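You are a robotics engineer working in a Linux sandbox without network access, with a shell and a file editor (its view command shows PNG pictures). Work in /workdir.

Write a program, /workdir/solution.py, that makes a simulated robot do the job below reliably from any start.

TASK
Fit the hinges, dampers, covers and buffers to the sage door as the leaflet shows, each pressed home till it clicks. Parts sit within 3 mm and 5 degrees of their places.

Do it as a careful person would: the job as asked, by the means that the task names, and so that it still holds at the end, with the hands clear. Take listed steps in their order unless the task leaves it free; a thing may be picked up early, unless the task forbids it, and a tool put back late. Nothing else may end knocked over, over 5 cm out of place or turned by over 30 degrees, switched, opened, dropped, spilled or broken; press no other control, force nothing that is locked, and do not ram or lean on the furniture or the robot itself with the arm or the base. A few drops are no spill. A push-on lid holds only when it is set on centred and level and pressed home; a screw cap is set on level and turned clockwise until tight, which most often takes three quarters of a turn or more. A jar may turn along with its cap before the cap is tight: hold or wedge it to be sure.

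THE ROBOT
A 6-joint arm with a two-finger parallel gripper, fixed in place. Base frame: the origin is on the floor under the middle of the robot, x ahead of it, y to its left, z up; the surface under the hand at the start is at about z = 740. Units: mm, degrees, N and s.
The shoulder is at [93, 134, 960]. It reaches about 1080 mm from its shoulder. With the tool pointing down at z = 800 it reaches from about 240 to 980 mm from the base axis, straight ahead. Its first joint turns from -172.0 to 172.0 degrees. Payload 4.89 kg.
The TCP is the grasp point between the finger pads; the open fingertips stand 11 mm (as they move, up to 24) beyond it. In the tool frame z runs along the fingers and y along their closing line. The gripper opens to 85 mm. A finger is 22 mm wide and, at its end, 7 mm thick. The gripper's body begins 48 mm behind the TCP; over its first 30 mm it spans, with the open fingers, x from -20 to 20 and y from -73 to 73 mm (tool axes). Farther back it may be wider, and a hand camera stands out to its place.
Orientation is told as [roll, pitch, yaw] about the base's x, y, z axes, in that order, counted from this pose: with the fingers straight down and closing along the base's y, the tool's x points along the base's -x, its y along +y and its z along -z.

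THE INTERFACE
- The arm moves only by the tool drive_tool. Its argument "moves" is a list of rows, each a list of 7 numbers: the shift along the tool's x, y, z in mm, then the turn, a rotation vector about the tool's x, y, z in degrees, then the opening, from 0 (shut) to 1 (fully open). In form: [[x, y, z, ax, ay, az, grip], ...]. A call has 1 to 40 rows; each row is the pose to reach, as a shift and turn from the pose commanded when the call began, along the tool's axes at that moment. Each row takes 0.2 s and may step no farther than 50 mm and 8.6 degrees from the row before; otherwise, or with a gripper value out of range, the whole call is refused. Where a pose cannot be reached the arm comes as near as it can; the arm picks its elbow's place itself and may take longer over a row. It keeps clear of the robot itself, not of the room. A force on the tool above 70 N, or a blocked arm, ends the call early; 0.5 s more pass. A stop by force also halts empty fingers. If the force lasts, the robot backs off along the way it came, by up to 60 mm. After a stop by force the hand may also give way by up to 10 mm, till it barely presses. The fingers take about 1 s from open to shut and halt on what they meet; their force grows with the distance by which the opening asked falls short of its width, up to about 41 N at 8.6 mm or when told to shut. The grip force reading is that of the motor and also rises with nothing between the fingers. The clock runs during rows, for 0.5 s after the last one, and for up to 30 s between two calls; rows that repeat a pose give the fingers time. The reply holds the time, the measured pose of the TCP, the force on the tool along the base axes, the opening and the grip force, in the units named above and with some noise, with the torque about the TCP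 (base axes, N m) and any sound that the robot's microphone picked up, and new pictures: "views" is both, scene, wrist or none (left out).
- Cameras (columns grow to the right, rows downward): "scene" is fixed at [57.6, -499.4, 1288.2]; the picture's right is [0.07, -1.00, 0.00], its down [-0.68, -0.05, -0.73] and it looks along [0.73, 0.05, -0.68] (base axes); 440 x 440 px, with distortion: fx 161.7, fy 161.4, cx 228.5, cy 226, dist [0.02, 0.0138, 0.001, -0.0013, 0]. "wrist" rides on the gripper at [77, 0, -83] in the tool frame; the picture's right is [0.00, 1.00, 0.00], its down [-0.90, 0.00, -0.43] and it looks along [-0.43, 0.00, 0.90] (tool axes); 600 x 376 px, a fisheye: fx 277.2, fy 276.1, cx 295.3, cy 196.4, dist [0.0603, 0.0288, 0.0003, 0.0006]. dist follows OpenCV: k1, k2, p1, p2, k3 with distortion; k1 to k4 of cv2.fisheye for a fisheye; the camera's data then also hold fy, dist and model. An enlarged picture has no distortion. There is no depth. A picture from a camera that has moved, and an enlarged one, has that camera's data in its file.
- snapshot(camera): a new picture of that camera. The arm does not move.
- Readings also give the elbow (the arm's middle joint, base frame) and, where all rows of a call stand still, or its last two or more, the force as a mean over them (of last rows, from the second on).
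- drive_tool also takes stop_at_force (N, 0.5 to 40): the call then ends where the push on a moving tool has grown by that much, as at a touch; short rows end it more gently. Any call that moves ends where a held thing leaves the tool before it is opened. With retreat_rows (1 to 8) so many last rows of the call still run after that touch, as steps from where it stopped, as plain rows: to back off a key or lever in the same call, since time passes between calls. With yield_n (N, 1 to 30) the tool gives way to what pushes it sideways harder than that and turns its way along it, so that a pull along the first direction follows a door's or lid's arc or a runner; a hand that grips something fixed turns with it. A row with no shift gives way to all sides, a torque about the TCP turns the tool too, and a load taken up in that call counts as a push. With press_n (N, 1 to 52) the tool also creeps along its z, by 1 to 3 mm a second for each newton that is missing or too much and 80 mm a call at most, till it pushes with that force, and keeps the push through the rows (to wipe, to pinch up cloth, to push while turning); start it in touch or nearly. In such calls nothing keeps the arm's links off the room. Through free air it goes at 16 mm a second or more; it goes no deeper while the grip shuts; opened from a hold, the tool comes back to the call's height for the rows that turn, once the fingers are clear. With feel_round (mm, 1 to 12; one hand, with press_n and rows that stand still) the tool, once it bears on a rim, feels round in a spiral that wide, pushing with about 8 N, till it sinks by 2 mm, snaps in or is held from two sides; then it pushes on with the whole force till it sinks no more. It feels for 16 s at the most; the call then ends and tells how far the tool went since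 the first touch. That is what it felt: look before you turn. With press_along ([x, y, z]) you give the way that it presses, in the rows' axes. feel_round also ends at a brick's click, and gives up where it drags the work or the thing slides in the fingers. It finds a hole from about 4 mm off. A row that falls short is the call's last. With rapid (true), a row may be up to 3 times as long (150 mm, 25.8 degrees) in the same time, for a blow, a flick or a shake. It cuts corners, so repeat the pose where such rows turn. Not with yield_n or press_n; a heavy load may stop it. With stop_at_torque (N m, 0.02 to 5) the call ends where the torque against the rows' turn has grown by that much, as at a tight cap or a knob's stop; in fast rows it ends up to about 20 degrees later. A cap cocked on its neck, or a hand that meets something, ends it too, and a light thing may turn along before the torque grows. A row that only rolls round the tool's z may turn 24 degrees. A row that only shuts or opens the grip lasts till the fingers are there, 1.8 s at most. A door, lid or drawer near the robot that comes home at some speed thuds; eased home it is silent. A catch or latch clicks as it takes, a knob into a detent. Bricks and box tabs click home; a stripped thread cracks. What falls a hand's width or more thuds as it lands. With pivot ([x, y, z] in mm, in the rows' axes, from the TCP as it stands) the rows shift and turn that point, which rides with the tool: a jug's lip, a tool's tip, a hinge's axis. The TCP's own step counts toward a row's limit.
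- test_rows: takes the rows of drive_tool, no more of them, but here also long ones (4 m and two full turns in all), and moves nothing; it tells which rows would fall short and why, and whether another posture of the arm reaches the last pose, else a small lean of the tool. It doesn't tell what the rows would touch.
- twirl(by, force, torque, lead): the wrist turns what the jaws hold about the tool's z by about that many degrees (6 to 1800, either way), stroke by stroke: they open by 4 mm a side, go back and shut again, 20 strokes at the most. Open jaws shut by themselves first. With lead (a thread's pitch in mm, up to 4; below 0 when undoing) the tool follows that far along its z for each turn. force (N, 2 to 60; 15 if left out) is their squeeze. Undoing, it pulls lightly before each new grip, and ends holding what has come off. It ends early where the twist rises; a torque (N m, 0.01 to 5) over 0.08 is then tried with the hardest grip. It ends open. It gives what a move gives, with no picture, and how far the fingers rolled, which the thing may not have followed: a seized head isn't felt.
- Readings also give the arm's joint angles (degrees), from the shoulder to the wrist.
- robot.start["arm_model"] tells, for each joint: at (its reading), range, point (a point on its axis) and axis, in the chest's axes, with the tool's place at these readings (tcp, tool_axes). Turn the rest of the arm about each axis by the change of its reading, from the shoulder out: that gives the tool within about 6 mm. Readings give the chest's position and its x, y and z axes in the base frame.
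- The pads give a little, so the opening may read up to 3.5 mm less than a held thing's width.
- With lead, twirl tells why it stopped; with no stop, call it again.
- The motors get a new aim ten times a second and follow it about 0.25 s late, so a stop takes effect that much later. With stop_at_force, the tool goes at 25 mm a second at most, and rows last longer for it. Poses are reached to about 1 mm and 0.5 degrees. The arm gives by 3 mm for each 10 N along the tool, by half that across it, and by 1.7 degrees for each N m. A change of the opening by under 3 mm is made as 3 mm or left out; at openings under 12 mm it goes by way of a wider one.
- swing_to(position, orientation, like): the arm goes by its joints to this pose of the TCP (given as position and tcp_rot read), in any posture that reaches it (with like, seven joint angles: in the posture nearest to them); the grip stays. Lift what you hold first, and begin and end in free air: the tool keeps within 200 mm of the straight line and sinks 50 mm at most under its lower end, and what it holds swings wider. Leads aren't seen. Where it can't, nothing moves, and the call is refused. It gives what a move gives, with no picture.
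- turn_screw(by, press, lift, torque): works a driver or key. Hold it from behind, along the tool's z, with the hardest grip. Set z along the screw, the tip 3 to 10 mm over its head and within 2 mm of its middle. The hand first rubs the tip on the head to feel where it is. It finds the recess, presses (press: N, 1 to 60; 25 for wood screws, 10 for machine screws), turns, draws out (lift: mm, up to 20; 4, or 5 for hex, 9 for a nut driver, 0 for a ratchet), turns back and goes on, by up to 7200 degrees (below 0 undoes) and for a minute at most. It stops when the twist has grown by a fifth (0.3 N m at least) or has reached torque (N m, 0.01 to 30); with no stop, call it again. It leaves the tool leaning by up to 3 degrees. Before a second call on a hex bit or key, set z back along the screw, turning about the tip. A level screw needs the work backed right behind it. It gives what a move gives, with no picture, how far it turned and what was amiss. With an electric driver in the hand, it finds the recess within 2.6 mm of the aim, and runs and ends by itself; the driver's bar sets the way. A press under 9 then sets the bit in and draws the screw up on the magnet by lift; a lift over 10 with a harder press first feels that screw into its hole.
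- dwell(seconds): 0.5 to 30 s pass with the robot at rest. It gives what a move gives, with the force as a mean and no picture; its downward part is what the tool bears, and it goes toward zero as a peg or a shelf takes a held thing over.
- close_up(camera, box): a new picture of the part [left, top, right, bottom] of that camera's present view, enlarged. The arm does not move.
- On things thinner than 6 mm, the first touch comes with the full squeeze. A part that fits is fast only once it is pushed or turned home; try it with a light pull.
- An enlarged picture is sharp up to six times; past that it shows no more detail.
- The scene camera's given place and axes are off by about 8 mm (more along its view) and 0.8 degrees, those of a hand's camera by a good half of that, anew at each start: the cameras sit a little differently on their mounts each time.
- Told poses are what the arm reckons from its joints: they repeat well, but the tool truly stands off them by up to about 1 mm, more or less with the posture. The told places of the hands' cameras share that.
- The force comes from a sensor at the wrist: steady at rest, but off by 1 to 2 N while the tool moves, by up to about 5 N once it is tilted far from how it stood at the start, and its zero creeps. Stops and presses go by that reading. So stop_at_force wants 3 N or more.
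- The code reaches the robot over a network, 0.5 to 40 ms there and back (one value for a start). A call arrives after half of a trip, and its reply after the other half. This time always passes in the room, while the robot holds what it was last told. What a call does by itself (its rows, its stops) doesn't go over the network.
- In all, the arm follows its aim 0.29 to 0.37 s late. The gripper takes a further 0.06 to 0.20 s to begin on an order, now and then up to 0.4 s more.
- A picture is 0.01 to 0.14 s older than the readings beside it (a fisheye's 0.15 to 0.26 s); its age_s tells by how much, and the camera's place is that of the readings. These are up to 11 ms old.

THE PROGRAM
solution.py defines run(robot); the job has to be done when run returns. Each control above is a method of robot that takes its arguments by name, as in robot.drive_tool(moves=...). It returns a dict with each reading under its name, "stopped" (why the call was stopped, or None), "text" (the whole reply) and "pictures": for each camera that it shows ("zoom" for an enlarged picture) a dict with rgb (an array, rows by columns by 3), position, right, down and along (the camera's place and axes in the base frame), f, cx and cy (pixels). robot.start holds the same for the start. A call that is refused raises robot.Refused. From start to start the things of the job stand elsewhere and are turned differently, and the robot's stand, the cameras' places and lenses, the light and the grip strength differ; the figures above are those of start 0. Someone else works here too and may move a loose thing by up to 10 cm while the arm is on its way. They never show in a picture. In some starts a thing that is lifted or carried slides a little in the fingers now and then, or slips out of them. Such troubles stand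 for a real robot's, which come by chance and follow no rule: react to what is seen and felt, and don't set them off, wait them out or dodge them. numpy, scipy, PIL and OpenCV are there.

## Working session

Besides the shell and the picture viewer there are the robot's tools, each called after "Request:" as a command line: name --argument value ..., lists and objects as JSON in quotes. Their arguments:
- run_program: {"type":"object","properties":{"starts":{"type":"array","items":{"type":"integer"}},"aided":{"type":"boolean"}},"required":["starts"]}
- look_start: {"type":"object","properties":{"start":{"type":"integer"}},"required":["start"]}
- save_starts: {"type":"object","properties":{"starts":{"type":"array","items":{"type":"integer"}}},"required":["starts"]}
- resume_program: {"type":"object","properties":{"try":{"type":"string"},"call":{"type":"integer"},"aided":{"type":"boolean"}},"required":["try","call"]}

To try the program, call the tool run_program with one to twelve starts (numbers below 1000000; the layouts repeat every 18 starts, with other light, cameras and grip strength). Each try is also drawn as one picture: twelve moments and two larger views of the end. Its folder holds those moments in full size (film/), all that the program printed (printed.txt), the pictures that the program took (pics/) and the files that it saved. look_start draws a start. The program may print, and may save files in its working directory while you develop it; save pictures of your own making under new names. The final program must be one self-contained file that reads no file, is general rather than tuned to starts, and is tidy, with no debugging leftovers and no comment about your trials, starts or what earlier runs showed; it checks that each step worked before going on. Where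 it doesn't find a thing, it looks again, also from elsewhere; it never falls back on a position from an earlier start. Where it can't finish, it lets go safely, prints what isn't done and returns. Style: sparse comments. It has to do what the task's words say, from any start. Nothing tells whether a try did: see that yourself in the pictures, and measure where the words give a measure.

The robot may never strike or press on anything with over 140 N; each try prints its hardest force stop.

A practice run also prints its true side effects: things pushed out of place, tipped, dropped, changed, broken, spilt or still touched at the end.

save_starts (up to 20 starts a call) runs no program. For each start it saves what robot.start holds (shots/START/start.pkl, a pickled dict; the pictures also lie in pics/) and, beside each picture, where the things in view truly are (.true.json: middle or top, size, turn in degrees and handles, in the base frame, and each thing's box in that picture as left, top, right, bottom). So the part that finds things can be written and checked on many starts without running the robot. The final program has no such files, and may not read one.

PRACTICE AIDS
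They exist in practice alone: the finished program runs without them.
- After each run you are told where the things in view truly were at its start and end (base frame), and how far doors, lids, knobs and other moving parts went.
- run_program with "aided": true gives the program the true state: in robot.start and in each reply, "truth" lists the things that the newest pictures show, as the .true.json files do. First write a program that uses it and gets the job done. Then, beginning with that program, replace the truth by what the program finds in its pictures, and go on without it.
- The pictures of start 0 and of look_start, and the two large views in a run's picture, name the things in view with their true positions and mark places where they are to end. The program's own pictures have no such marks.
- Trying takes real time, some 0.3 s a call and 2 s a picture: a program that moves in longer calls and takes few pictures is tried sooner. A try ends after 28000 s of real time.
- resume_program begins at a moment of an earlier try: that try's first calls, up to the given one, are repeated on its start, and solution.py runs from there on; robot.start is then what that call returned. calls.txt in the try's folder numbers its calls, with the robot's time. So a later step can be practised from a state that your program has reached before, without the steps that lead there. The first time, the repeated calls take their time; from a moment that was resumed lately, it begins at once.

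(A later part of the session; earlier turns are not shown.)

```bash
cd /workdir && cat src/m_job.py src/l_hand.py x_log.py
```

```text
# ---------------------------------------------------------------- the job

SIDES = ("left", "right")


class Job:
    def __init__(self, arm, room):
        self.arm, self.room = arm, room
        self.scout = Scout(arm, room)
        self.planner = Planner(arm, room)
        self.hand = Hand(arm, room, self.scout.sight, self.planner)
        self.hinges = [None, None]

    def mark(self, kind, side):
        """What a part is fitted to: a hole in the door, or a hinge."""
        if kind is HINGES:
            return Thing(BORE, self.scout.door @ shift(*BORES[side], 0))
        if kind is BUFFERS:
            return Thing(BUFFER_HOLE, self.scout.door @ shift(*BUFFER_HOLES[side], 0))
        return self.hinges[side]

    def stages(self, part, rest):
        """Free places on the door to lay a part down for a new grip."""
        others = [t for t in self.room.things if t.kind and t is not part]
        for x, y in ((0, 0), (-60, -5), (60, -5)):
            middle = apply(self.scout.door, [[x, y, -6]])
            if all(t.distances(middle)[0] > 50 for t in others):
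                return [self.scout.door @ flat(x, y, -6, a) @ rest for a in range(0, 360, 30)]
        return []

    def regrip(self, part):
        """A plan that lays a part down handier: the usual way up, or else nearer to that."""
        rests = part.kind.rests
        nearer = [rest for rest in rests[part.kind.usual:] if rest[2, 2] > part.pose[2, 2] + 0.4]
        for rest in rests[:1] + nearer:
            stages = self.stages(part, rest)
            plan = stages and self.planner.plan(part, stages, False)
            if plan:
                return plan
        return None

    def attempt(self, kind, side):
        """Takes one part up and fits it, or lays it down for a better grip. Returns it if it is fitted."""
        self.scout.restock(kind)
        mark = self.mark(kind, side)
        loose = [part for part in self.room.parts(kind) if not part.fitted]
        direct = [(self.planner.plan(part, [mark.pose @ kind.seat], True), part) for part in loose]
        fitting = any(plan for plan, _ in direct)
        options = [option for option in (direct if fitting else [(self.regrip(part), part) for part in loose]) if option[0]]
        if not options:
            for part in loose:
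                self.room.lose(part)
            raise Trouble(f"no {kind.name} to be had")
        plan, part = min(options, key=lambda option: option[0].cost)
        if not self.hand.pick(part, plan):
            return None
        if fitting:
            return self.hand.insert(mark, inv(mark.pose) @ plan.goal)
        return self.hand.set_down(plan.goal @ plan.grip)

    def fit(self, kind, side):
        """True once a part of this kind sits at this side."""
        for _ in range(12 if self.mark(kind, side) else 0):
            try:
                part = self.attempt(kind, side)
            except (Trouble, self.arm.robot.Refused) as trouble:
                print(f"{SIDES[side]} {kind.name}: {trouble}")
                self.hand.back_off()
                continue
            if part:
                if kind is HINGES:
                    self.hinges[side] = part
                return True
        return False


def run(robot):
    arm = Arm(robot)
    room = Room(arm)
    todo = list(product(KINDS, (0, 1)))
    try:
        job = Job(arm, room)
        for kind, side in list(todo):
            if job.fit(kind, side):
                todo.remove((kind, side))
        room.look_at(job.scout.door[:3, 3], 400, [heading(job.scout.door[:3, 3])], [70, 60, 50])
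    except (Trouble, robot.Refused) as trouble:
        print(trouble)
        arm.follow(arm.line(shift(0, 0, 60) @ arm.tool))
    print("not fitted: " + ", ".join(f"{SIDES[side]} {kind.name}" for kind, side in todo) if todo else "all parts are fitted")
# ---------------------------------------------------------------- handling parts

# a part this high over its seat is ready to snap in; one above STUCK bears on a rim
READY, STUCK = 1.8, 3.2
SPIRAL = np.array([0.53 * np.sqrt(s) * np.array([np.cos(3.7 * np.sqrt(s)), np.sin(3.7 * np.sqrt(s))])
                   for s in range(1, 43)]).reshape(-1, 6, 2)


class Hand:
    """Picks parts up, sets them down and presses them home."""

    def __init__(self, arm, room, sight, planner):
        self.arm, self.room, self.sight, self.planner = arm, room, sight, planner
        self.source, self.width, self.doubt = None, 0, None

    def holds(self):
        return max(0.8, self.width - 3.8) < self.arm.width < self.width + 2.5

    def rise(self, by):
        self.arm.follow(self.arm.line(shift(0, 0, by) @ self.arm.aim, 20))

    def lower(self, goal):
        """Goes level to over goal, and straight down to it."""
        arm = self.arm
        arm.follow(arm.line(shift(0, 0, arm.aim[2, 3] - goal[2, 3]) @ goal, 20))
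        if not arm.follow(arm.line(goal, 5), stop_at_force=8) and not arm.follow(arm.line(goal, 2), stop_at_force=8):
            raise Trouble("something is in the way")

    def touch(self, goal, beyond, force):
        """Goes gently down to goal and beyond, till the tool bears on something. Returns its height over goal."""
        arm = self.arm
        for _ in range(3):
            before = arm.tool[2, 3]
            free = arm.follow(arm.line(shift(0, 0, -beyond) @ goal, 2), stop_at_force=force)
            if free or arm.tool[2, 3] < goal[2, 3] + 2 or arm.tool[2, 3] > before - 0.7:
                break
        return arm.tool[2, 3] - goal[2, 3]

    def push(self, force, rows=None):
        self.arm.drive(rows or [self.arm.aim] * 5, press_n=force, press_along=[float(v) for v in -self.arm.aim[2, :3]])

    def feel_floor(self, part, plan):
        """How much higher than reckoned the surface under a part is, or None if the fingers can't tell."""
        arm, goal = self.arm, part.pose @ plan.grip
        tips = hand_balls(arm.width)[hand_balls(arm.width)[:, 3] == 0, :3]
        down = shift(0, 0, self.room.ground(part.middle) - apply(goal, tips)[:, 2].min()) @ goal
        if not self.room.lies_flat(part) or self.planner.leeway(shift(0, 0, GAP) @ down, [arm.width], part) < 0:
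            return None
        error = self.touch(down, 4.5, 3) - 0.2
        if error > 2.5:
            raise Trouble("something is under the fingers")
        return error if arm.stopped else None

    def pick(self, part, plan):
        """Takes a part up. False if the picture from just above it calls for a new plan."""
        arm, room = self.arm, self.room
        planned = part.pose @ plan.grip
        room.travel(shift(0, 0, 38) @ planned, plan.opening)
        view = arm.picture(part.corners, 20)
        if not self.sight.refit(view, part):
            room.lose(part)
            raise Trouble(f"the {part.kind.name} isn't where it was")
        change = twist(inv(planned) @ part.pose @ plan.grip)
        if norm(change[:3]) > 3 or norm(change[3:]) > 6:
            return False
        try:
            self.lower(shift(0, 0, 5) @ part.pose @ plan.grip)
            error = self.feel_floor(part, plan)
        except Trouble:
            room.lose(part)
            raise
        if error is not None:
            part.move(self.sight.fit([view], part.shape, shift(0, 0, error) @ part.pose, LYING, CLOSING[1:], [part])[0])
        arm.follow(arm.line(part.pose @ plan.grip, 2))
        arm.follow([arm.aim], 0)
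        self.source, self.width = arm.tool, plan.width
        if not self.holds():
            arm.follow([arm.aim], plan.opening)
            room.lose(part)
            raise Trouble(f"the fingers missed the {part.kind.name}")
        # the jaws centre and square the part, and leave it as it lay in their own plane
        pads = shift(0, 0, fingertip(plan.width) - 5)
        off = twist(inv(arm.tool @ pads) @ part.pose @ plan.grip @ pads) * [1, 0, 1, 0, 1, 0]
        room.things.remove(part)
        room.held, room.hold = part, pads @ nudge(off) @ inv(plan.grip @ pads)
        self.doubt = [1.5, 0.8, 1.5 if error is None else 0.3, 0.6, 1.5, 1]
        self.rise(30)
        self.check_hold()
        return True

    def check_hold(self):
        if not self.holds():
            raise Trouble(f"the {self.room.held.kind.name} slipped out")

    def let_go(self):
        """Opens the fingers and lifts them clear. Returns the part, which is then in the room's list again."""
        arm, room, part = self.arm, self.room, self.room.held
        part.move(arm.tool @ room.hold)
        room.things.append(part)
        room.held = None
        arm.follow([arm.aim], self.width + RELEASE)
        self.rise(40)
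        return part

    def set_down(self, goal):
        """Sets the held part down, with the tool at goal."""
        self.room.travel(shift(0, 0, 30) @ goal)
        self.check_hold()
        self.lower(shift(0, 0, 8) @ goal)
        self.touch(goal, 8, 3)
        self.room.lose(self.let_go())

    def back_off(self):
        """Leaves the hand empty and in free air."""
        room = self.room
        self.rise(30)
        if room.held and self.holds():
            try:
                return self.set_down(self.source)
            except Trouble:
                while self.holds() and self.arm.tool[2, 3] > room.table and not self.arm.stopped:
                    self.touch(shift(0, 0, -40) @ self.arm.tool, 0, 4)
        if room.held:
            room.lose(self.let_go())

    def hover(self, goal, depth):
        """Goes to where the camera sees both the held part and its seat."""
        arm, room = self.arm, self.room
        for back, rise in product((30, 15, 0), depth + np.array([24, 30, 36, 16])):
            T = pose(rise * EZ - back * goal[:3, 0] * [1, 1, 0]) @ goal
            q = arm.kin.solve(T, arm.side, 0.7)
            if q is not None and room.clearance(q, room.balls(arm.width)) > 8:
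                return room.travel(T)
        raise Trouble("no room over the seat")

    def regard(self, view):
        """Corrects the held part's place in the fingers from a picture."""
        room = self.room
        pads = shift(0, 0, fingertip(self.width) - 5)

        def hold(x):
            return pads @ nudge(x) @ inv(pads) @ room.hold

        x, share = align([(view, room.held.shape, [view.hand])], lambda x: [inv(self.arm.eye) @ hold(x)], self.doubt, CLOSING)
        if share < 0.5:
            raise Trouble(f"the {room.held.kind.name} has shifted in the fingers")
        room.hold = hold(x)

    def settle(self, goal):
        """Feels round under a light push till the held part sinks. Returns its height over the seat."""
        arm, k = self.arm, 0
        centre, height = goal[:2, 3], arm.tool[2, 3] - goal[2, 3]

        def slide(offsets):
            self.push(6, [pose([*(centre + xy), arm.aim[2, 3]], goal[:3, :3]) for xy in offsets])
            self.check_hold()
            return arm.tool[2, 3] - goal[2, 3]

        while height > READY:
            if k == (len(SPIRAL) if height > STUCK else 2):
                return slide(np.zeros((3, 2)))
            now = slide(SPIRAL[k])
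            k += 1
            if now < max(height - 0.8, READY):
                centre, height, k = arm.tool[:2, 3], now, 0
        return height

    def insert(self, mark, seat):
        """Fits the held part at seat, a pose in the frame of mark. Returns it once it has clicked home."""
        arm, room, part = self.arm, self.room, self.room.held
        depth = -part.shape.corners[:, 2].min()
        self.hover(mark.pose @ seat @ inv(room.hold), depth)
        self.check_hold()
        view = arm.picture(np.vstack([apply(arm.tool @ room.hold, part.shape.corners), mark.corners]), 16)
        self.regard(view)
        T, share = self.sight.fit([view], mark.shape, mark.pose, SEATED, CLOSING, [mark])
        if share > 0.4:
            mark.move(T)
        goal, clicks = mark.pose @ seat @ inv(room.hold), arm.clicks
        self.lower(shift(0, 0, depth + 4) @ goal)
        self.touch(goal, 2, 4)
        if arm.clicks == clicks and self.settle(goal) > STUCK:
            raise Trouble(f"the {part.kind.name} didn't find its seat")
        # a hinge is held by its arm, and would tip under a push from there
        for force in () if part.kind is HINGES else (16, 23, 29):
            if arm.clicks == clicks:
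                self.push(force)
        self.let_go()
        T, share = self.sight.fit([arm.picture(part.corners, 20)], part.shape, part.pose, LOOSE, CLOSING, [part])
        part.move(T if share > 0.4 else part.pose)
        if arm.clicks == clicks:
            if share < 0.4 or norm(part.middle[:2] - apply(mark.pose @ seat, part.shape.middle)[:2]) > 3:
                room.lose(part)
                raise Trouble(f"the {part.kind.name} left its seat")
            self.press(part, mark.pose @ seat)
        part.move(mark.pose @ seat)
        part.fitted = True
        return part

    def press(self, part, seat):
        """Presses a part home with the shut fingertips."""
        arm, clicks = self.arm, self.arm.clicks
        for lean, yaw in product((0, 8, -8, 16, -16), (0, 180, 90, -90)):
            goal = (seat @ shift(*part.kind.spot) @ turn(EZ, yaw) @ GRIP @ turn(EY, lean)
                    @ shift(11 * np.sign(lean), 0, -fingertip(0)))
            if self.planner.leeway(goal, [0], part) >= 0:
                break
        else:
            raise Trouble(f"no way to press the {part.kind.name}")
        self.room.travel(shift(0, 0, 30) @ goal, 0)
        self.lower(shift(0, 0, 7) @ goal)
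        self.touch(goal, 2, 5)
        for force in (27, 35, 45):
            if arm.clicks == clicks:
                self.push(force)
        self.rise(35)
        if arm.clicks == clicks:
            raise Trouble(f"the {part.kind.name} didn't click")




# ---- dev logging (not part of the solution)
import pickle, os, time, traceback
np.set_printoptions(precision=2,suppress=True,linewidth=200)
_D=dict(n=0,calls=0,job=None,arm=None)
def _log(*a):
    arm=_D['arm']; print(f"[{arm.reply['t']:6.1f} c{_D['calls']} v{_D['n']-1}]",*a)
def _patch(cls,name):
    def deco(f):
        old=getattr(cls,name); setattr(cls,name,lambda self,*a,**k:f(old,self,*a,**k))
    return deco
def _dp(p):
    return apply(inv(_D['door']),p).round(1) if 'door' in _D else p
@_patch(Arm,'take')
def _(old,self,reply):
    _D['arm']=self; old(self,reply)
@_patch(Arm,'drive')
def _(old,self,poses,opening=None,**o):
    _D['calls']+=1; r=old(self,poses,opening,**o); t=self.reply['text']
    heard=t.partition('heard:')[2].split('\n')[0]
    if heard: _log('   heard',heard)
    if self.stopped and not ('stop_at_force' in o and 'as much as was asked' in self.stopped): _log('   STOP',self.stopped[:220],self.force)
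    return r
@_patch(Arm,'picture')
def _(old,arm,*a,**k):
    _D['calls']+=1; v=old(arm,*a,**k)
    room=_D.get('room')
    pickle.dump(dict(told=v.told,rgb=v.rgb,f=v.f,centre=v.centre,tool=v.tool,width=arm.width,mount=arm.mount,fix=arm.fix,truth=arm.last.get('truth'),
        door=_D.get('door'),hue=_D.get('hue'),table=room.table,things=[(_NAMES[id(t.shape)],t.pose,t.fitted) for t in room.things],held=room.held and (_NAMES[id(room.held.shape)],room.hold)),open(f"v{_D['n']:03d}.pkl",'wb')); _D['n']+=1
    return v
_NAMES={id(v):k for k,v in list(globals().items()) if isinstance(v,Shape)}
@_patch(Room,'__init__')
def _(old,self,arm):
    old(self,arm); _D['room']=self
@_patch(Scout,'__init__')
def _(old,self,*a):
    old(self,*a); _D['door']=self.door; _D['hue']=self.sight.hue; _log('door',twist(self.door),'fix',twist(self.arm.fix))
@_patch(Scout,'survey')
def _(old,self,b):
    _log('survey',b); old(self,b); _log('stock',{k.name:len(self.room.parts(k)) for k in KINDS})
@_patch(Scout,'inspect')
def _(old,self,p):
    _log('inspect',_dp(p)); old(self,p)
@_patch(Sight,'fixture')
def _(old,self,views,shape,*a):
    T,s=old(self,views,shape,*a); _log('fixture',_NAMES[id(shape)],_dp(T[:3,3]),round(s,2)); return T,s
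@_patch(Sight,'identify')
def _(old,self,view,spot,kinds):
    t0=time.process_time(); r=old(self,view,spot,kinds)
    _log('  identify',_dp(spot.point),int(spot.area),int(spot.radius),round(float(spot.light),2),'->',r and (r[0].name,_dp(apply(r[1],r[0].shape.middle)),-r[1][2,:3]),round(self.score,2),f'{time.process_time()-t0:.1f}s'); return r
@_patch(Sight,'fit')
def _(old,self,views,shape,guess,spread,reaches,without=()):
    T,s=old(self,views,shape,guess,spread,reaches,without)
    if without and shape is not LEAFLET:
        M=guess@shift(*shape.middle); _log('  fit',_NAMES[id(shape)],twist(inv(M)@T@shift(*shape.middle)),round(s,2))
    return T,s
@_patch(Hand,'pick')
def _(old,self,part,plan):
    _log('pick',part.kind.name,_dp(part.middle),f'cost {plan.cost:.0f} w {plan.width} open {plan.opening:.0f} lean {angle((part.pose@plan.grip)[:3,2],-EZ):.0f}/{angle((plan.goal@plan.grip)[:3,2],-EZ):.0f}',plan.grip[:3,3])
    r=old(self,part,plan); _log('  picked',r,'width',self.arm.width,self.arm.reply['gripper_force'],r and twist(self.room.hold@plan.grip)); return r
@_patch(Hand,'touch')
def _(old,self,goal,beyond,force):
    r=old(self,goal,beyond,force); _log('  touch',round(r,2),'lat',(inv(_D['door'])[:3,:3]@(self.arm.tool[:3,3]-goal[:3,3]))[:2],bool(self.arm.stopped)); _D['goal']=goal; return r
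@_patch(Hand,'push')
def _(old,self,force,rows=None):
    old(self,force,rows); _log('  push',force,inv(_D['door'])[:3,:3]@(self.arm.tool[:3,3]-_D['goal'][:3,3]),'F',self.arm.force,'w',self.arm.width)
@_patch(Hand,'regard')
def _(old,self,view):
    G=self.room.hold; pads=shift(0,0,fingertip(self.width)-5)
    x,s=align([(view,self.room.held.shape,[view.hand])],lambda x:[inv(self.arm.eye)@pads@nudge(x)@inv(pads)@G],[3,1,4,1,8,3],(5,)+CLOSING)
    y,s2=align([(view,self.room.held.shape,[view.hand])],lambda x:[inv(self.arm.eye)@pads@nudge(x)@inv(pads)@G],self.doubt,CLOSING)
    _log('  in hand',y,round(s2,2),'free',x,round(s,2)); old(self,view)
@_patch(Hand,'set_down')
def _(old,self,goal):
    _log('set down',_dp(goal[:3,3])); return old(self,goal)
@_patch(Job,'fit')
def _(old,self,kind,side):
    _log('=====',SIDES[side],kind.name); return old(self,kind,side)
```

```bash
cd /workdir && cat src/j_plan.py src/h_kinds.py src/f_room.py
```

```text
# ---------------------------------------------------------------- choosing grips

# grip is the tool's pose in the part's frame; goal is where the part is then taken
Plan = namedtuple("Plan", "cost grip width opening goal")
GAP = 0.6
RELEASE = 9


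class Planner:
    """Finds grips that serve both to pick a part up and to put it down."""

    def __init__(self, arm, room):
        self.arm, self.room = arm, room

    def depth(self, T, widths, most, part):
        """How far the tool can go on from T, up to most, with the fingertips clear of all but the part."""
        tips = np.vstack([hand_balls(w)[hand_balls(w)[:, 3] == 0, :3] for w in widths])
        while most > -3:
            lack = GAP - self.room.distances(apply(T, tips) + most * T[:3, 2], [part], 3).min()
            if lack <= 0:
                return most
            most -= np.ceil(4 * lack) / 4
        return -np.inf

    def leeway(self, T, widths, part):
        """The least gap of the hand and the wrist at T; below zero if there is no way down to T."""
        balls = np.vstack([hand_balls(w) for w in widths])
        for rise in (40, 22, 10, 0):
            q = self.arm.kin.solve(shift(0, 0, rise) @ T, self.arm.side)
            if q is None or self.room.clearance(q, balls, [part]) < GAP - 0.01:
                return -1
        return self.room.clearance(q, balls[balls[:, 3] > 0], [part])

    def candidates(self, kind, start, fitting):
        """Grips, as yet at no depth, that point down on a part lying at start. The plainest come first."""
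        found = []
        offsets = (0, 4.5, -4.5) if fitting and kind is not BUFFERS else (0, 4.5, -4.5, 9, -9)
        for (rank, jaw), same in product(enumerate(kind.jaws[:1] if fitting else kind.jaws), kind.turns):
            frame = start @ same @ jaw.frame
            if abs(frame[2, 1]) > (0.6 if kind is HINGES else 0.1):
                continue
            for pitch, flip in product(kind.pitches if fitting else range(-180, 180, 10), (0, 180)):
                lean = angle((frame @ turn(EY, pitch))[:3, 2], -EZ)
                for skew in (0,) if fitting or lean > 15 or len(kind.turns) > 2 and start[2, 2] < -0.9 else (0, 20, -20, 40, -40):
                    for offset in offsets if lean < 85 else ():
                        cost = 25 * rank + 0.5 * lean + abs(pitch) * fitting + flip / 12 + abs(offset) + 2.5 * abs(skew)
                        found.append((cost, jaw, same, skew, (pitch, flip, offset)))
        return sorted(found, key=lambda c: c[0])

    def landing(self, part, goals, jaw, grip, covered, depth):
        """The best of the goals for a grip, with its cost and the depth that it allows, or None."""
        widths, options, best = (jaw.width, jaw.width + RELEASE), [], None
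        for goal in goals:
            end = goal @ grip
            q = self.arm.kin.solve(end, self.arm.side)
            if q is not None:
                options.append((0.3 * angle(end[:3, 2], -EZ) + 20 * abs(np.cos(np.radians(q[4]))), goal, end))
        for cost, goal, end in sorted(options, key=lambda option: option[0]):
            if best and cost + 60 * np.mean(covered > depth) > best[0] - 3:
                break
            both = self.depth(end, widths, depth, part)
            if np.mean(covered <= both) > part.kind.hold:
                spare = self.leeway(end @ shift(0, 0, both), widths, part)
                cost += 60 * np.mean(covered > both) + 2 * max(0, 8 - spare)
                if spare >= 0 and (not best or cost < best[0]):
                    best = cost, both, goal
        return best

    def plan(self, part, goals, fitting):
        """The best plan that takes a part to one of the goals, or None."""
        kind, best, landings = part.kind, None, {}
        goals = np.array([goal @ same for goal in goals for same in kind.turns])
        for cost, jaw, same, skew, (pitch, flip, offset) in self.candidates(kind, part.pose, fitting):
            if best and cost + min(l[0] for l in landings.values() if l) >= best.cost + 10:
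                break
            grip = jaw.frame @ turn(EY, pitch) @ turn(EZ, flip + skew) @ shift(offset, 0, -fingertip(jaw.width))
            T = part.pose @ same @ grip
            ends = goals @ grip
            usable = (ends[:, 2, 2] < -0.1) & (np.abs(ends[:, 2, 1]) < 0.05 + 0.3 * bool(skew))
            if skew:
                usable &= np.abs(ends[:, 2, 2] - T[2, 2]) < 0.03
            # the depth from which each point of the face lies under the pads
            face = apply(inv(grip), jaw.face)
            covered = np.where(np.abs(face[:, 0]) < 11, face[:, 2] - fingertip(jaw.width) + 1, np.inf)
            if np.mean(covered <= jaw.depth) <= kind.hold or not usable.any() or self.arm.kin.solve(T, self.arm.side) is None:
                continue
            for slack in (20, 9):
                widths = (jaw.width, min(jaw.width + slack / 2, OPEN - 1), min(jaw.width + slack, OPEN - 1))
                depth = self.depth(T, widths, jaw.depth, part)
                way = (jaw, skew, pitch, flip, offset, depth)
                if np.mean(covered <= depth) <= kind.hold or not landings.get(way, True):
                    continue
                balls = hand_balls(widths[2] if skew else jaw.width + 3.8)
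                if (part.distances(apply(T @ shift(0, 0, depth), balls[:, :3])) < balls[:, 3] - 3.5 * (balls[:, 3] > 0)).any():
                    continue
                leeway = self.leeway(T @ shift(0, 0, depth), widths, part)
                if leeway < 0:
                    continue
                if way not in landings:
                    landings[way] = self.landing(part, goals[usable], jaw, grip, covered, depth)
                if landings[way]:
                    more, both, goal = landings[way]
                    cost += more + 10 * (slack < 20) + 2 * max(0, 6 - leeway)
                    if not best or cost < best.cost - 1:
                        best = Plan(cost, same @ grip @ shift(0, 0, both), jaw.width, widths[2], goal @ inv(same))
                break
        return best


# ---------------------------------------------------------------- the kinds of parts

class Jaw:
    """Two opposite faces to hold a part by.

    size is a face's half extent across and along the fingers, depth how far past its middle the tips go.
    """

    def __init__(self, middle, width, size, depth, axes=np.eye(4)):
        self.frame = shift(*middle) @ axes @ GRIP
        self.width, self.depth = width, depth
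        self.face = apply(self.frame, [(x, 0, z) for x in np.linspace(-size[0], size[0], 11)
                                       for z in np.linspace(-size[1], size[1], 11)])


class Kind:
    """A kind of part.

    downs are the ways it may lie, as the direction in its own frame that points down, the usual ones first.
    turns leave it as it is; twins leave it looking much the same. It is fitted with its first jaw, at one
    of the pitches, to a seat in the frame of its hole or hinge, and pressed home at spot.
    """

    def __init__(self, name, shape, light, downs, jaws, spot, seat=(0, 0, 0), usual=1, turns=(0,), twins=(), hold=0.35,
                 pitches=(0, 10, -10, 20, -20)):
        self.name, self.shape, self.light, self.jaws, self.spot, self.pitches = name, shape, light, jaws, spot, pitches
        self.seat, self.usual, self.hold = shift(*seat), usual, hold
        self.turns = [turn(EZ, a) for a in turns]
        self.twins = [turn(EZ, a) for a in twins]
        self.rests = [resting(shape, down) for down in downs]


def resting(shape, down):
    """The pose of a shape that lies over the origin of a level plane."""
    T = turn(unit(np.cross(down, -EZ) + 1e-6 * EX), angle(down, -EZ))
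    x, y, _ = apply(T, shape.middle)
    return shift(-x, -y, -apply(T, shape.corners)[:, 2].min()) @ T


CROSS = turn(EZ, 90)
HINGES = Kind("hinge", HINGE, (-0.9, 0.9),
              [(0, 0.3, -0.954), -EZ, (0, -0.35, -0.94), (0.3, 0.2, -0.93), (-0.3, 0.2, -0.93),
               EZ, (0.68, 0, 0.73), (-0.68, 0, 0.73), (0.97, 0.26, 0), (-0.97, 0.26, 0), (0, -0.56, 0.83)],
              [Jaw((0, y, 15), 17.8, (11, 7), 6) for y in (28, 46, 64)], (0, -12, 2), usual=5)
CUP_COVERS = Kind("cup cover", CUP_COVER, (-2.5, -0.3), [-EZ, EZ, -EY, EY],
                  [Jaw((0, 0, 0.5), 67.6, (11, 4), 2.8), Jaw((0, 0, 0.5), 22.6, (11, 4), 2.8, CROSS)],
                  (0, -1, 4.5), (0, -13.2, 3.5), twins=(180,))
DAMPERS = Kind("damper", DAMPER, (-1.1, 0.3), [-EZ, EZ, EX, -EX, EY],
               [Jaw((0, 0, 2.6), 23.4, (12, 10), 6.6), Jaw((0, 0, 2.6), 20.9, (12, 11), 9, turn(EY, 90))],
               (0, 0, 13.1), (0, 28.35, 22), twins=(180,))
ARM_COVERS = Kind("arm cover", ARM_COVER, (-2.5, -0.3), [-EZ, EZ, EY, EX],
                  [Jaw((0, 0, -2.2), 23.4, (12, 5.7), 3.8), Jaw((0, 0, -2.2), 27.8, (11, 5.7), 3.8, CROSS)],
                  (0, 0, 3.5), (0, 60.45, 22), turns=(0, 180), twins=(90,))
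BUFFERS = Kind("buffer", BUFFER, (-0.8, 0.9), [EX, EZ],
               [Jaw((0, 0, 3.1), 12.3, (0, 3), 4), Jaw((0, 0, -3.8), 4.7, (0, 2.2), 3)],
               (0, 0, 9.2), usual=2, hold=0.7, turns=range(0, 360, 10), pitches=(0, 80, -80))
KINDS = [HINGES, CUP_COVERS, DAMPERS, ARM_COVERS, BUFFERS]


# ---------------------------------------------------------------- getting about

class Trouble(Exception):
    """A step that didn't work."""


class Thing:
    """A shape at its place in the room, with its sides counted wider by doubt. A part of the job has a kind."""

    def __init__(self, shape, at, kind=None, doubt=1.2):
        self.shape, self.kind, self.doubt = shape, kind, doubt
        self.fitted = False
        self.move(at)

    def move(self, at):
        prisms = self.shape.prisms
        self.pose = at
        self.middle, self.corners = apply(at, self.shape.middle), apply(at, self.shape.corners)
        self.radius = np.linalg.norm(self.corners - self.middle, axis=1).max() + self.doubt
        self.normals = np.vstack([p.normals for p in prisms]) @ at[:3, :3].T
        self.offsets = (np.concatenate([p.offsets for p in prisms]) + self.normals @ at[:3, 3]
                        + self.doubt * np.hypot(*self.normals[:, :2].T))
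        self.starts = np.cumsum([0] + [len(p.offsets) for p in prisms[:-1]])

    def distances(self, points):
        return np.maximum.reduceat(self.normals @ points.T - self.offsets[:, None], self.starts).min(0)


class Room:
    """What the arm has to keep clear of, and ways round it."""

    def __init__(self, arm):
        self.arm = arm
        self.table = TABLE
        self.things = []
        self.held, self.hold = None, None  # the part in the fingers, and its pose in the tool's frame
        self.leads = []  # where to look for parts that are lost from sight

    def add(self, *args, **kw):
        self.things.append(Thing(*args, **kw))
        return self.things[-1]

    def lose(self, part):
        self.things.remove(part)
        self.leads.append(np.r_[part.middle[:2], self.ground(part.middle) + 8])

    def parts(self, kind):
        return [t for t in self.things if t.kind is kind]

    def balls(self, *widths):
        """The hand at some openings, with what it holds."""
        balls = [hand_balls(w) for w in set(widths)]
        if self.held:
            balls.append(np.c_[apply(self.hold, self.held.shape.corners), np.zeros(len(self.held.corners))])
        return np.vstack(balls)

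    def distances(self, points, without=(), reach=90):
        """How far each point is from the table, or from the nearest thing within reach."""
        gap = points[:, 2] - self.table
        for thing in self.things:
            if thing not in without:
                near = np.linalg.norm(points - thing.middle, axis=1) < thing.radius + reach
                if near.any():
                    gap[near] = np.minimum(gap[near], thing.distances(points[near]))
        return gap

    def ground(self, point):
        """The height of the table, the jig, the door or the hinge rest at a point."""
        tops = [apply(t.pose, p.corners)[:, 2].max() for t in self.things if t.shape in (JIG, REST) for p in t.shape.prisms]
        probes = np.array([(*point[:2], z - 0.5) for z in tops + [self.table]])
        return probes[self.distances(probes, [t for t in self.things if t.kind]) < 0, 2].max() + 0.5

    def lies_flat(self, part):
        bottom = part.corners[:, 2].min()
        return (part.kind is not HINGES and abs(bottom - self.ground(part.middle)) < 1.5
                and any(angle(part.pose[2, :3], (rest @ same)[2, :3]) < 6 for rest in part.kind.rests for same in part.kind.turns))

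    def clearance(self, q, balls, without=()):
        """The least gap of the arm at joint angles q, with these balls on its tool."""
        T, links = self.arm.kin.forward(q)
        points = np.vstack([apply(T, balls[:, :3]), links[:, :3]])
        return float((self.distances(points, without) - np.r_[balls[:, 3], links[:, 3] + 5]).min())

    def arc(self, qa, qb, pace):
        """Joint angles evenly between two postures, each within a row of the last."""
        kin = self.arm.kin
        probes = [kin.forward(qa + (qb - qa) * k / 6)[0] for k in range(7)]
        steps = np.array([twist(inv(a) @ b) for a, b in zip(probes, probes[1:])])
        longest = max(np.linalg.norm(steps[:, :3], axis=1).max() / 44, np.linalg.norm(steps[:, 3:], axis=1).max() / 7.6)
        n = int(max(1, np.ceil(6 * longest / pace)))
        return [qa + (qb - qa) * k / n for k in range(1, n + 1)]

    def raised(self, T, z, side):
        """The posture for T lifted to z, drawn in as far as the reach asks."""
        kin = self.arm.kin
        inward = unit((kin.base - T[:3, 3]) * [1, 1, 0])
        for pull in (0, 10, 25, 50, 90):
            q = kin.solve(pose(inward * pull + EZ * max(0, z - T[2, 3])) @ T, side, 0.5)
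            if q is not None:
                return q
        return None

    def route(self, goal, balls, margin=14):
        """The postures to pass on the lowest free way from here to goal."""
        arm, kin = self.arm, self.arm.kin
        first, last = kin.inverse(arm.tool, arm.side), kin.inverse(goal, arm.side)
        if last is None:
            return None
        if first is None:
            first = arm.joints
        ends = [self.clearance(q, balls) for q in (first, last)]
        low = min(arm.tool[2, 3], goal[2, 3])
        for rise in (0, 20, 40, 65, 95, 130, 180, 240, 320):
            a, b = (first, last) if not rise else (self.raised(T, low + rise, arm.side) for T in (arm.tool, goal))
            if a is None or b is None:
                continue
            legs = [(first, a, min(margin, ends[0]) - 2), (a, b, margin if rise else min(margin, *ends) - 0.5),
                    (b, last, min(margin, ends[1]) - 2)]
            if all(self.clearance(q, balls) >= need for qa, qb, need in legs if np.abs(qa - qb).max() > 0.05
                   for q in self.arc(qa, qb, 0.45)):
                return [first, a, b, last]
        return None

    def travel(self, goal, opening=None):
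        """Goes to goal through free air."""
        arm = self.arm
        stops = self.route(goal, self.balls(arm.width, arm.width if opening is None else opening))
        if stops is None:
            raise Trouble("no free way for the arm")
        pace = 1.0 if self.held else 2.0
        poses = []
        for qa, qb in zip(stops, stops[1:]):
            if np.abs(qa - qb).max() > 0.05:
                poses += poses[-1:] + [arm.kin.forward(q)[0] for q in self.arc(qa, qb, pace)]
        if not arm.follow(poses[:-1] + [goal], opening, settle=2, rapid=not self.held):
            raise Trouble("the arm was stopped on its way")
        if norm(arm.tool[:3, 3] - goal[:3, 3]) > 5:
            raise Trouble("the arm fell short")

    def viewpoint(self, target, distance, azimuth, elevation, above=12):
        """The tool's pose in which its camera looks along azimuth, down at target."""
        R = spin(EZ * azimuth) @ spin(EY * (elevation - above - 64.5)) @ DOWN
        ray = spin(EZ * azimuth) @ spin(EY * elevation) @ EX
        return pose(np.asarray(target) - distance * ray - R @ self.arm.eye[:3, 3], R)

    def look_at(self, target, distance, azimuths, elevations, above=12, cost=None):
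        """Goes to the best free viewpoint. Earlier elevations are preferred, and little turning."""
        arm, options = self.arm, []
        balls = hand_balls(OPEN)
        for rank, elevation in enumerate(elevations):
            for azimuth in azimuths:
                T = self.viewpoint(target, distance, azimuth, elevation, above)
                q = arm.kin.solve(T, arm.side)
                if q is not None and self.clearance(q, balls) > 25:
                    options.append((60 * rank + 0.2 * np.abs(q - arm.joints).max() + (cost(azimuth) if cost else 0), T))
        for _, T in sorted(options, key=lambda option: option[0])[:4]:
            if self.route(T, balls):
                return self.travel(T, OPEN)
        raise Trouble("no place to look from")
```

```bash
cd /workdir && cat src/k_scout.py src/i_sight.py
```

```text
# ---------------------------------------------------------------- keeping stock

BEHIND = Shape([box(-400, 400, 190, 600, -DOOR_HEIGHT, 230, gap=999)])
SURVEY = [(0, -20), (430, 130), (430, -150), (0, -230), (-430, -150), (-430, 130)]


class Scout:
    """Looks about, and keeps the room's list of things true."""

    def __init__(self, arm, room):
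        self.arm, self.room = arm, room
        room.table = TABLE + 200
        door, first = find_door(arm, room)
        room.table = TABLE
        door = shift(0, 0, TABLE + DOOR_HEIGHT - door[2, 3]) @ door
        jig, self.rest, self.leaflet = room.add(JIG, door), None, room.add(BEHIND, door)
        self.door = calibrate(arm, room, feel_door(arm, room, door), first)
        room.table = self.door[2, 3] - DOOR_HEIGHT
        jig.move(self.door)
        self.sight = Sight(arm, room, self.door, table_hue(first))

    def look(self, point, distance, radius, bearing=0, elevations=(62, 52, 45)):
        """A picture round a point, or None if there is no place to take it from."""
        ahead = heading(point) + bearing
        try:
            self.room.look_at(point, distance, ahead + np.array([0, 25, -25, 50, -50, 80, -80]), elevations, 11,
                              cost=lambda azimuth: abs(azimuth - ahead))
        except Trouble:
            return None
        return self.arm.picture(ring(point, radius))

    def complete(self):
        return all(len(self.room.parts(kind)) >= 2 for kind in KINDS)

    def find_leaflet(self):
        """Swaps the space that is kept free behind the door for the leaflet's true place."""
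        guesses = [self.door @ flat(0, 320, -DOOR_HEIGHT, a) for a in range(-39, 40, 3)]
        for bearing in (0, 20, -20):
            self.room.look_at(apply(self.door, [0, 200, 0]), 450, [heading(self.door[:3, 1]) + bearing], [55, 45], 8)
            view = self.arm.picture(ring(apply(self.door, [0, 250, 50]), 330))
            T, share = self.sight.fixture(view, LEAFLET, guesses, 170, [self.leaflet])
            if share > 0.38:
                self.room.things.remove(self.leaflet)
                self.leaflet = self.room.add(LEAFLET, T, doubt=8)
                return

    def find_rest(self, views):
        point = max((self.sight.wood(view) for view in views), key=lambda patch: patch[0])[1]
        for bearing in () if point is None else (0, 40, -40):
            view = self.look(point, 330, 170, bearing)
            if view:
                guesses = [flat(*point[:2], self.room.table, a) for a in range(0, 360, 4)]
                T, share = self.sight.fixture(view, REST, guesses, 70)
                if share > 0.42:
                    self.rest = self.room.add(REST, T)
                    return

    def survey(self, bearing):
        views = [self.look(apply(self.door, [x, y, -DOOR_HEIGHT]), 400, 240, bearing, (70, 60, 50, 45)) for x, y in SURVEY]
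        views = [view for view in views if view]
        if views and not self.rest:
            self.find_rest(views)
        if self.leaflet.shape is BEHIND:
            self.find_leaflet()
        self.gather(views)

    def gather(self, views):
        """Looks closely at the likeliest spots in some pictures, until all parts are known."""
        def rank(spot):
            x, y, _ = np.abs(apply(inv(self.door), spot.point))
            return x > 580 or y > 335, not spot.whole, spot.area < 90

        visited = []
        for spot in sorted((spot for view in views for spot in self.sight.spots(view)), key=rank):
            known = any(t.distances(spot.point[None])[0] < 12 for t in self.room.things if t.kind)
            if not self.complete() and not known and all(norm(spot.point - point) > 30 for point in visited):
                visited.append(spot.point)
                self.inspect(spot.point)

    def inspect(self, point):
        """Takes stock of the parts at a point, looking from other sides if something stays unexplained."""
        for bearing in (0, 70, -70):
            view = self.look(point, 220, 80, bearing)
            if not view:
                return
            found = self.take_stock(view)
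            left = [s for s in self.sight.spots(view) if s.area > 60 and norm(s.point - point) < 50 + s.radius]
            if not left or self.complete() or any(part.distances(point[None])[0] < 25 for part in found):
                return
            point = left[0].point

    def take_stock(self, view):
        """Adds the parts that a close picture newly shows, and returns them."""
        found, tried = [], []
        while True:
            spots = [s for s in self.sight.spots(view) if s.whole and all(norm(s.point - p) > 4 for p in tried)]
            if not spots:
                return found
            tried.append(spots[0].point)
            match = self.sight.identify(view, spots[0], [k for k in KINDS if sum(t.fitted for t in self.room.parts(k)) < 2])
            if match:
                kind, T = match
                middle = apply(T, kind.shape.middle)[None]
                if all(t.distances(middle)[0] > 2 for t in self.room.things if t.kind):
                    found.append(self.room.add(kind.shape, T, kind))

    def restock(self, kind):
        """Follows up the parts that were lost from sight, and searches until there is a loose one of a kind."""
        leads, self.room.leads = self.room.leads, []
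        for point in leads:
            self.inspect(point)
            for bearing in (0, 60):
                view = None if self.complete() else self.look(point, 340, 190, bearing)
                if view:
                    self.gather([view])
        for bearing in (0, 35, -35):
            if leads and not bearing and not self.complete() or all(part.fitted for part in self.room.parts(kind)):
                self.survey(bearing)


# ---------------------------------------------------------------- finding things

# how far a pose may be off: on the level, in height, in tilt and in heading
LYING, LEANING, SEATED, LOOSE = (4, 0.2, 0.1, 8), (5, 6, 9, 8), (1.5, 0.05, 0.05, 0.8), (2, 1, 2, 3)
CLOSING = (3, 2, 1.5, 1, 0.7)
Spot = namedtuple("Spot", "patch uv point area radius light levels whole")


class Sight:
    """Finds the things on the table in pictures."""

    def __init__(self, arm, room, door, hue):
        self.arm, self.room, self.door, self.hue = arm, room, door, hue

    def scale(self, view):
        """Pixels to the millimetre in the middle of a picture."""
        return view.f[0] / norm(view.onto(view.centre, self.room.table)[0] - view.pose[:3, 3])

    def screens(self, view, spot, without=()):
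        near = [t for t in self.room.things if t not in without and t.distances(spot[None])[0] < 60]
        held = [(self.room.held.shape, inv(self.arm.eye) @ self.room.hold)] if self.room.held else []
        return [view.hand] + held + [(t.shape, inv(view.pose) @ t.pose) for t in near]

    def fit(self, views, shape, guess, spread, reaches, without=()):
        """The pose near guess in which a shape fits the pictures, and the share of its edges that do."""
        middle = apply(guess, shape.middle)

        def moved(x):
            return shift(*middle) @ nudge(x) @ shift(*-middle) @ guess

        jobs = [(view, shape, self.screens(view, middle, without)) for view in views]
        x, share = align(jobs, lambda x: [inv(view.pose) @ moved(x) for view in views], np.array(spread)[[0, 0, 1, 2, 2, 3]], reaches)
        return moved(x), share

    def refit(self, view, part):
        """Corrects the pose of a loose part from a new picture. False if it isn't there."""
        spread = LYING if self.room.lies_flat(part) else LEANING
        guesses = [part.pose] + [part.pose @ twin for twin in part.kind.twins if abs(part.pose[2, 2]) > 0.9]
        fits = [self.fit([view], part.shape, guess, spread, CLOSING, [part]) for guess in guesses]
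        # a seam can pass for an outline, so of two that fit the one that covers more wins
        T, share = max(fits, key=lambda f: f[1] * view.silhouette(part.shape, inv(view.pose) @ f[0]).sum())
        if share > 0.5:
            part.move(T)
        return share > 0.5

    def grey(self, view):
        """The pixels that are neither table, wood nor door, nor belong to a known thing."""
        tones = hues(view.rgb, 1.0) - self.hue
        warm, green, light = tones.transpose(2, 0, 1)
        small = np.clip(cv2.resize(warm, (100, 100), interpolation=cv2.INTER_AREA) * 200 + 128, 0, 255)
        window = min(61, int(self.scale(view) * 90 * 100 / view.size[0]) | 1)
        around = (cv2.resize(cv2.medianBlur(small.astype(np.uint8), window), warm.shape[::-1]) - 128.0) / 200
        back = inv(view.pose)
        on_door = view.silhouette(SLAB, back @ self.door, 3)
        mask = (warm < -0.11) & np.where(on_door, (green < 0.04) | (light < -0.7), (warm < around - 0.07) | (warm < -0.2))
        mask &= ~view.silhouette(*view.hand, 6) & ~view.silhouette(SCREWS, back @ self.door, 2)
        for thing in self.room.things:
            if thing.shape not in (JIG, REST):
                mask &= ~view.silhouette(thing.shape, back @ thing.pose, 5)
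        return cv2.morphologyEx(mask.astype(np.uint8), cv2.MORPH_OPEN, np.ones((3, 3))), tones

    def spots(self, view):
        """The unexplained grey patches of a part's size, largest first."""
        mask, tones = self.grey(view)
        eye = view.pose[:3, 3]
        join = int(7 * self.scale(view)) | 1
        count, labels = cv2.connectedComponents(cv2.morphologyEx(mask, cv2.MORPH_CLOSE, np.ones((join, join))))
        bench = (tones[..., 0] > -0.12) | view.silhouette(SLAB, inv(view.pose) @ self.door)
        hand = view.silhouette(*view.hand, 8)
        found = []
        for label in range(1, count):
            patch = (labels == label) & (mask > 0)
            uv = np.argwhere(patch)[:, ::-1]
            if len(uv) < 20 or view.rays(uv.mean(0))[0, 2] > -0.4:
                continue
            middle = (uv.min(0) + uv.max(0)) / 2
            levels = [z for z in self.room.table + np.array([40, 46, 12, 9, 0])
                      if any(abs(self.room.ground(p) - z) < 1 for p in ring(view.onto(middle, z + 6)[0], 5, 4))]
            point = view.onto(middle, max(levels, default=self.room.table) + 8)[0]
            pixel = norm(point - eye) / view.f[0] * (view.rays(middle)[0] @ view.pose[:3, 2]) ** 1.5
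            area, radius = len(uv) * pixel ** 2, np.linalg.norm(uv - middle, axis=1).max() * pixel
            rim = (cv2.dilate(patch.astype(np.uint8), np.ones((11, 11))) > 0) & (labels != label)
            if 40 < area < 6500 and radius < 120 and bench[rim].mean() > 0.55 and norm(point[:2]) < 1200:
                found.append(Spot(patch, middle, point, area, radius, np.median(tones[patch][:, 2]),
                                  levels or [self.room.table], view.inside(uv, 2).all() and not hand[patch].any()))
        return sorted(found, key=lambda spot: -spot.area)

    def identify(self, view, spot, kinds):
        """The kind and the pose of the part that makes a spot, or None."""
        edge_map = view.edge_map(max(2, round(1.3 * self.scale(view))))
        mask = self.grey(view)[0] > 0
        best = (0.55, None)
        for usual, level in ((True, True), (False, True), (True, False)):
            for kind in kinds:
                size = norm(np.ptp(kind.shape.corners, axis=0)) / 2
                if not kind.light[0] < spot.light < kind.light[1] or not 0.4 * size < spot.radius < 4 * size:
                    continue
                reach = max(0.3 * size, spot.radius - 0.5 * size, 0.9 * size - spot.radius)
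                spread = LYING if level and kind is not HINGES else LEANING
                for rest, z in product(kind.rests[:kind.usual] if usual else kind.rests[kind.usual:], spot.levels):
                    x, y, _ = view.onto(spot.uv, z + apply(rest, kind.shape.middle)[2] + 5 * (kind is HINGES))[0]
                    guesses = [flat(x, y, z + 5 * (kind is HINGES), yaw) @ rest for yaw in range(0, 360, 10)]
                    for guess in search(view, edge_map, kind.shape, guesses, reach, max(1.5, reach / 9))[:3]:
                        T, share = self.fit([view], kind.shape, guess, spread, [1 + size / 14, 1 + size / 20, 2, 1.5, 1, 1])
                        covered = view.silhouette(kind.shape, inv(view.pose) @ T)
                        filled = mask[covered].mean() / (0.55 if kind is HINGES else 0.8) if covered.any() else 0
                        score = share * min(1, filled) * (0.6 + 0.4 * covered[spot.patch].mean()) + 0.06 * (usual + level - 1)
                        if score > best[0]:
                            best = (score, (kind, T))
            if best[0] > (0.85 if usual and best[1] and best[1][0] is not HINGES else 0.7):
                break
        self.score = best[0]
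        return best[1]

    def fixture(self, view, shape, guesses, reach, without=()):
        """The best fit of a large thing that stands on the table."""
        found = search(view, view.edge_map(4), shape, guesses, reach, 6)[:4]
        return max((self.fit([view], shape, T, [8, 0.2, 0.1, 4], [8, 5, 3, 2], without) for T in found), key=lambda f: f[1])

    def wood(self, view):
        """The area and the middle of the largest patch of wood beside the jig."""
        warm, green, _ = (hues(view.rgb, 2.0) - self.hue).transpose(2, 0, 1)
        mask = (warm > -0.06) & (green > 0.025) & ~view.silhouette(JIG, inv(view.pose) @ self.door, 5)
        mask = cv2.morphologyEx((mask & ~view.silhouette(*view.hand, 6)).astype(np.uint8), cv2.MORPH_OPEN, np.ones((9, 9)))
        count, _, stats, middles = cv2.connectedComponentsWithStats(mask)
        patches = [(stats[i, 4], view.onto(middles[i], self.room.table + 12)[0]) for i in range(1, count)]
        return max([p for p in patches if norm(p[1][:2]) < 1200], key=lambda p: p[0], default=(0, None))
```

```bash
cd /workdir && for s in 1 8 12; do echo "#### $s"; awk '/===== right cup/,/===== left damper/' runs/024_start$s/printed.txt | cut -c1-190 | head -30; done
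```

```text
#### 1
[ 218.9 c131 v33] ===== right cup cover
[ 218.9 c131 v33] pick cup cover [249.3  70.2 -42. ] cost 49 w 22.6 open 43 lean 0/0 [ 0.   0.  21.6]
[ 222.4 c133 v34]   fit CUP_COVER [ 0.36  0.27 -0.02  0.    0.   -0.1 ] 0.94
[ 222.4 c133 v34]   fit CUP_COVER [-0.36 -0.27 -0.02 -0.   -0.   -0.1 ] 0.94
[ 222.4 c133 v34]   picked False width 42.8 0.1 False
[ 222.4 c133 v34] pick cup cover [249.7  70.4 -42. ] cost 49 w 22.6 open 43 lean 0/0 [ 0.   0.  21.6]
[ 227.7 c136 v35]   fit CUP_COVER [ 0.69  0.24 -0.    0.    0.01  0.01] 1.0
[ 227.7 c136 v35]   fit CUP_COVER [-0.7  -0.24 -0.   -0.   -0.01  0.01] 1.0
[ 227.7 c136 v35]   picked False width 42.8 0.0 False
[ 227.7 c136 v35] pick cup cover [248.9  70.3 -42. ] cost 49 w 22.6 open 43 lean 0/0 [ 0.   0.  21.6]
[ 233.1 c139 v36]   fit CUP_COVER [ 0.97  0.23 -0.02  0.    0.   -0.02] 0.94
[ 233.1 c139 v36]   fit CUP_COVER [-0.97 -0.23 -0.02 -0.   -0.   -0.02] 0.94
[ 233.1 c139 v36]   picked False width 42.8 0.2 False
[ 233.1 c139 v36] pick cup cover [249.9  70.4 -42.1] cost 49 w 22.6 open 43 lean 0/0 [ 0.   0.  21.6]
[ 238.6 c142 v37]   fit CUP_COVER [1.01 0.1  0.   0.   0.01 0.02] 1.0
[ 238.6 c142 v37]   fit CUP_COVER [-1.02 -0.1   0.   -0.   -0.01  0.02] 1.0
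[ 238.6 c142 v37]   picked False width 42.8 0.0 False
[ 238.6 c142 v37] pick cup cover [248.9  70.4 -42.1] cost 49 w 22.6 open 43 lean 0/0 [ 0.   0.  21.6]
[ 243.9 c145 v38]   fit CUP_COVER [ 0.75  0.24 -0.02  0.    0.   -0.03] 0.94
[ 243.9 c145 v38]   fit CUP_COVER [-0.75 -0.24 -0.02 -0.   -0.   -0.03] 0.94
[ 243.9 c145 v38]   picked False width 42.8 0.0 False
[ 243.9 c145 v38] pick cup cover [249.7  70.5 -42.1] cost 49 w 22.6 open 43 lean 0/0 [ 0.   0.  21.6]
[ 249.3 c148 v39]   fit CUP_COVER [0.73 0.11 0.   0.   0.01 0.01] 1.0
[ 249.3 c148 v39]   fit CUP_COVER [-0.74 -0.11  0.   -0.   -0.01  0.01] 1.0
[ 249.3 c148 v39]   picked False width 42.8 0.0 False
[ 249.3 c148 v39] pick cup cover [248.9  70.5 -42.1] cost 49 w 22.6 open 43 lean 0/0 [ 0.   0.  21.6]
[ 254.6 c151 v40]   fit CUP_COVER [ 0.71 -0.07 -0.02 -0.    0.    0.02] 0.92
[ 254.6 c151 v40]   fit CUP_COVER [-0.71  0.07 -0.02  0.   -0.    0.02] 0.93
[ 254.6 c151 v40]   picked False width 42.8 0.1 False
[ 254.6 c151 v40] pick cup cover [249.6  70.4 -42.1] cost 49 w 22.6 open 43 lean 0/0 [ 0.   0.  21.6]
#### 8
[ 216.0 c122 v32] ===== right cup cover
right cup cover: no cup cover to be had
[ 217.6 c123 v32] inspect [320.3 252.  -38. ]
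[ 220.0 c125 v33]   identify [317.4 247.3 -38. ] 1187 29 -1.13 -> ('cup cover', array([320.6, 253.2, -42. ]), array([ 0., -0., -1.])) 1.06 0.7s
right cup cover: no cup cover to be had
[ 222.3 c126 v33] inspect [320.6 253.2 -38. ]
[ 223.7 c128 v34]   identify [317.2 245.8 -38. ] 1174 29 -1.05 -> ('cup cover', array([320.4, 252.1, -42. ]), array([-0., -0., -1.])) 1.06 1.0s
right cup cover: no cup cover to be had
[ 226.3 c129 v34] inspect [320.4 252.1 -38. ]
[ 227.7 c131 v35]   identify [317.1 245.8 -38. ] 1172 29 -1.07 -> ('cup cover', array([320.4, 252. , -42. ]), array([-0., -0., -1.])) 1.06 0.9s
right cup cover: no cup cover to be had
[ 230.2 c132 v35] inspect [320.4 252.  -38. ]
[ 231.5 c134 v36]   identify [317.3 246.1 -38. ] 1172 29 -1.08 -> ('cup cover', array([320.6, 252.2, -42. ]), array([-0., -0., -1.])) 1.06 1.0s
right cup cover: no cup cover to be had
[ 234.2 c135 v36] inspect [320.6 252.2 -38. ]
[ 235.5 c137 v37]   identify [317.2 246.  -38. ] 1174 29 -1.18 -> ('cup cover', array([320.5, 252.1, -42. ]), array([-0., -0., -1.])) 1.05 0.5s
right cup cover: no cup cover to be had
[ 237.6 c138 v37] inspect [320.5 252.1 -38. ]
[ 238.9 c140 v38]   identify [317.2 245.8 -38. ] 1170 29 -1.17 -> ('cup cover', array([320.4, 251.9, -42. ]), array([-0., -0., -1.])) 1.06 0.7s
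right cup cover: no cup cover to be had
[ 241.3 c141 v38] inspect [320.4 251.9 -38. ]
[ 242.6 c143 v39]   identify [317.2 245.7 -38. ] 1173 29 -1.06 -> ('cup cover', array([320.4, 251.8, -42. ]), array([-0., -0., -1.])) 1.06 0.9s
right cup cover: no cup cover to be had
[ 245.2 c144 v39] inspect [320.4 251.8 -38. ]
[ 246.5 c146 v40]   identify [317.3 245.9 -38. ] 1177 29 -0.99 -> ('cup cover', array([320.5, 252. , -42. ]), array([-0., -0., -1.])) 1.06 1.0s
right cup cover: no cup cover to be had
[ 249.1 c147 v40] inspect [320.5 252.  -38. ]
[ 250.4 c149 v41]   identify [317.1 245.5 -38. ] 1172 29 -1.1 -> ('cup cover', array([320.2, 251.7, -42. ]), array([-0., -0., -1.])) 1.06 0.9s
right cup cover: no cup cover to be had
[ 253.0 c150 v41] inspect [320.2 251.7 -38. ]
#### 12
[ 230.0 c147 v38] ===== right cup cover
right cup cover: no cup cover to be had
[ 231.5 c148 v38] inspect [371.3 212.1 -38. ]
[ 233.8 c150 v39]   identify [367.4 206.1 -38. ] 1233 32 -0.97 -> ('cup cover', array([371.3, 212. , -42. ]), array([ 0.,  0., -1.])) 1.06 1.0s
right cup cover: no cup cover to be had
[ 236.4 c151 v39] inspect [371.3 212.  -38. ]
[ 237.7 c153 v40]   identify [367.2 206.  -38. ] 1234 32 -0.97 -> ('cup cover', array([371.3, 212. , -42.1]), array([ 0.,  0., -1.])) 1.06 1.0s
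right cup cover: no cup cover to be had
[ 240.3 c154 v40] inspect [371.3 212.  -38. ]
[ 241.6 c156 v41]   identify [367.4 205.9 -38. ] 1230 32 -1.07 -> ('cup cover', array([371.5, 211.9, -42.1]), array([ 0.,  0., -1.])) 1.06 0.9s
right cup cover: no cup cover to be had
[ 244.1 c157 v41] inspect [371.5 211.9 -38. ]
[ 245.3 c159 v42]   identify [367.4 205.9 -38. ] 1232 32 -1.07 -> ('cup cover', array([371.4, 211.9, -42.1]), array([ 0.,  0., -1.])) 1.06 0.9s
right cup cover: no cup cover to be had
[ 247.9 c160 v42] inspect [371.4 211.9 -38. ]
[ 249.2 c162 v43]   identify [367.6 206.  -38. ] 1238 32 -0.97 -> ('cup cover', array([371.6, 212. , -42.1]), array([ 0.,  0., -1.])) 1.06 1.0s
right cup cover: no cup cover to be had
[ 251.8 c163 v43] inspect [371.6 212.  -38. ]
[ 253.1 c165 v44]   identify [367.8 206.  -38. ] 1234 32 -1.05 -> ('cup cover', array([371.6, 211.9, -42.1]), array([ 0.,  0., -1.])) 1.06 1.0s
right cup cover: no cup cover to be had
[ 255.7 c166 v44] inspect [371.6 211.9 -38. ]
[ 257.0 c168 v45]   identify [367.5 206.2 -38. ] 1235 32 -1.02 -> ('cup cover', array([371.5, 212. , -42. ]), array([ 0.,  0., -1.])) 1.06 1.0s
right cup cover: no cup cover to be had
[ 259.6 c169 v45] inspect [371.5 212.  -38. ]
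[ 260.8 c171 v46]   identify [367.5 205.9 -38. ] 1229 32 -1.09 -> ('cup cover', array([371.6, 211.9, -42.1]), array([ 0.,  0., -1.])) 1.06 1.1s
right cup cover: no cup cover to be had
[ 263.6 c172 v46] inspect [371.6 211.9 -38. ]
[ 264.8 c174 v47]   identify [367.4 206.1 -38. ] 1233 33 -1.1 -> ('cup cover', array([371.6, 211.8, -42.1]), array([ 0.,  0., -1.])) 1.06 0.7s
right cup cover: no cup cover to be had
[ 267.2 c175 v47] inspect [371.6 211.8 -38. ]
```

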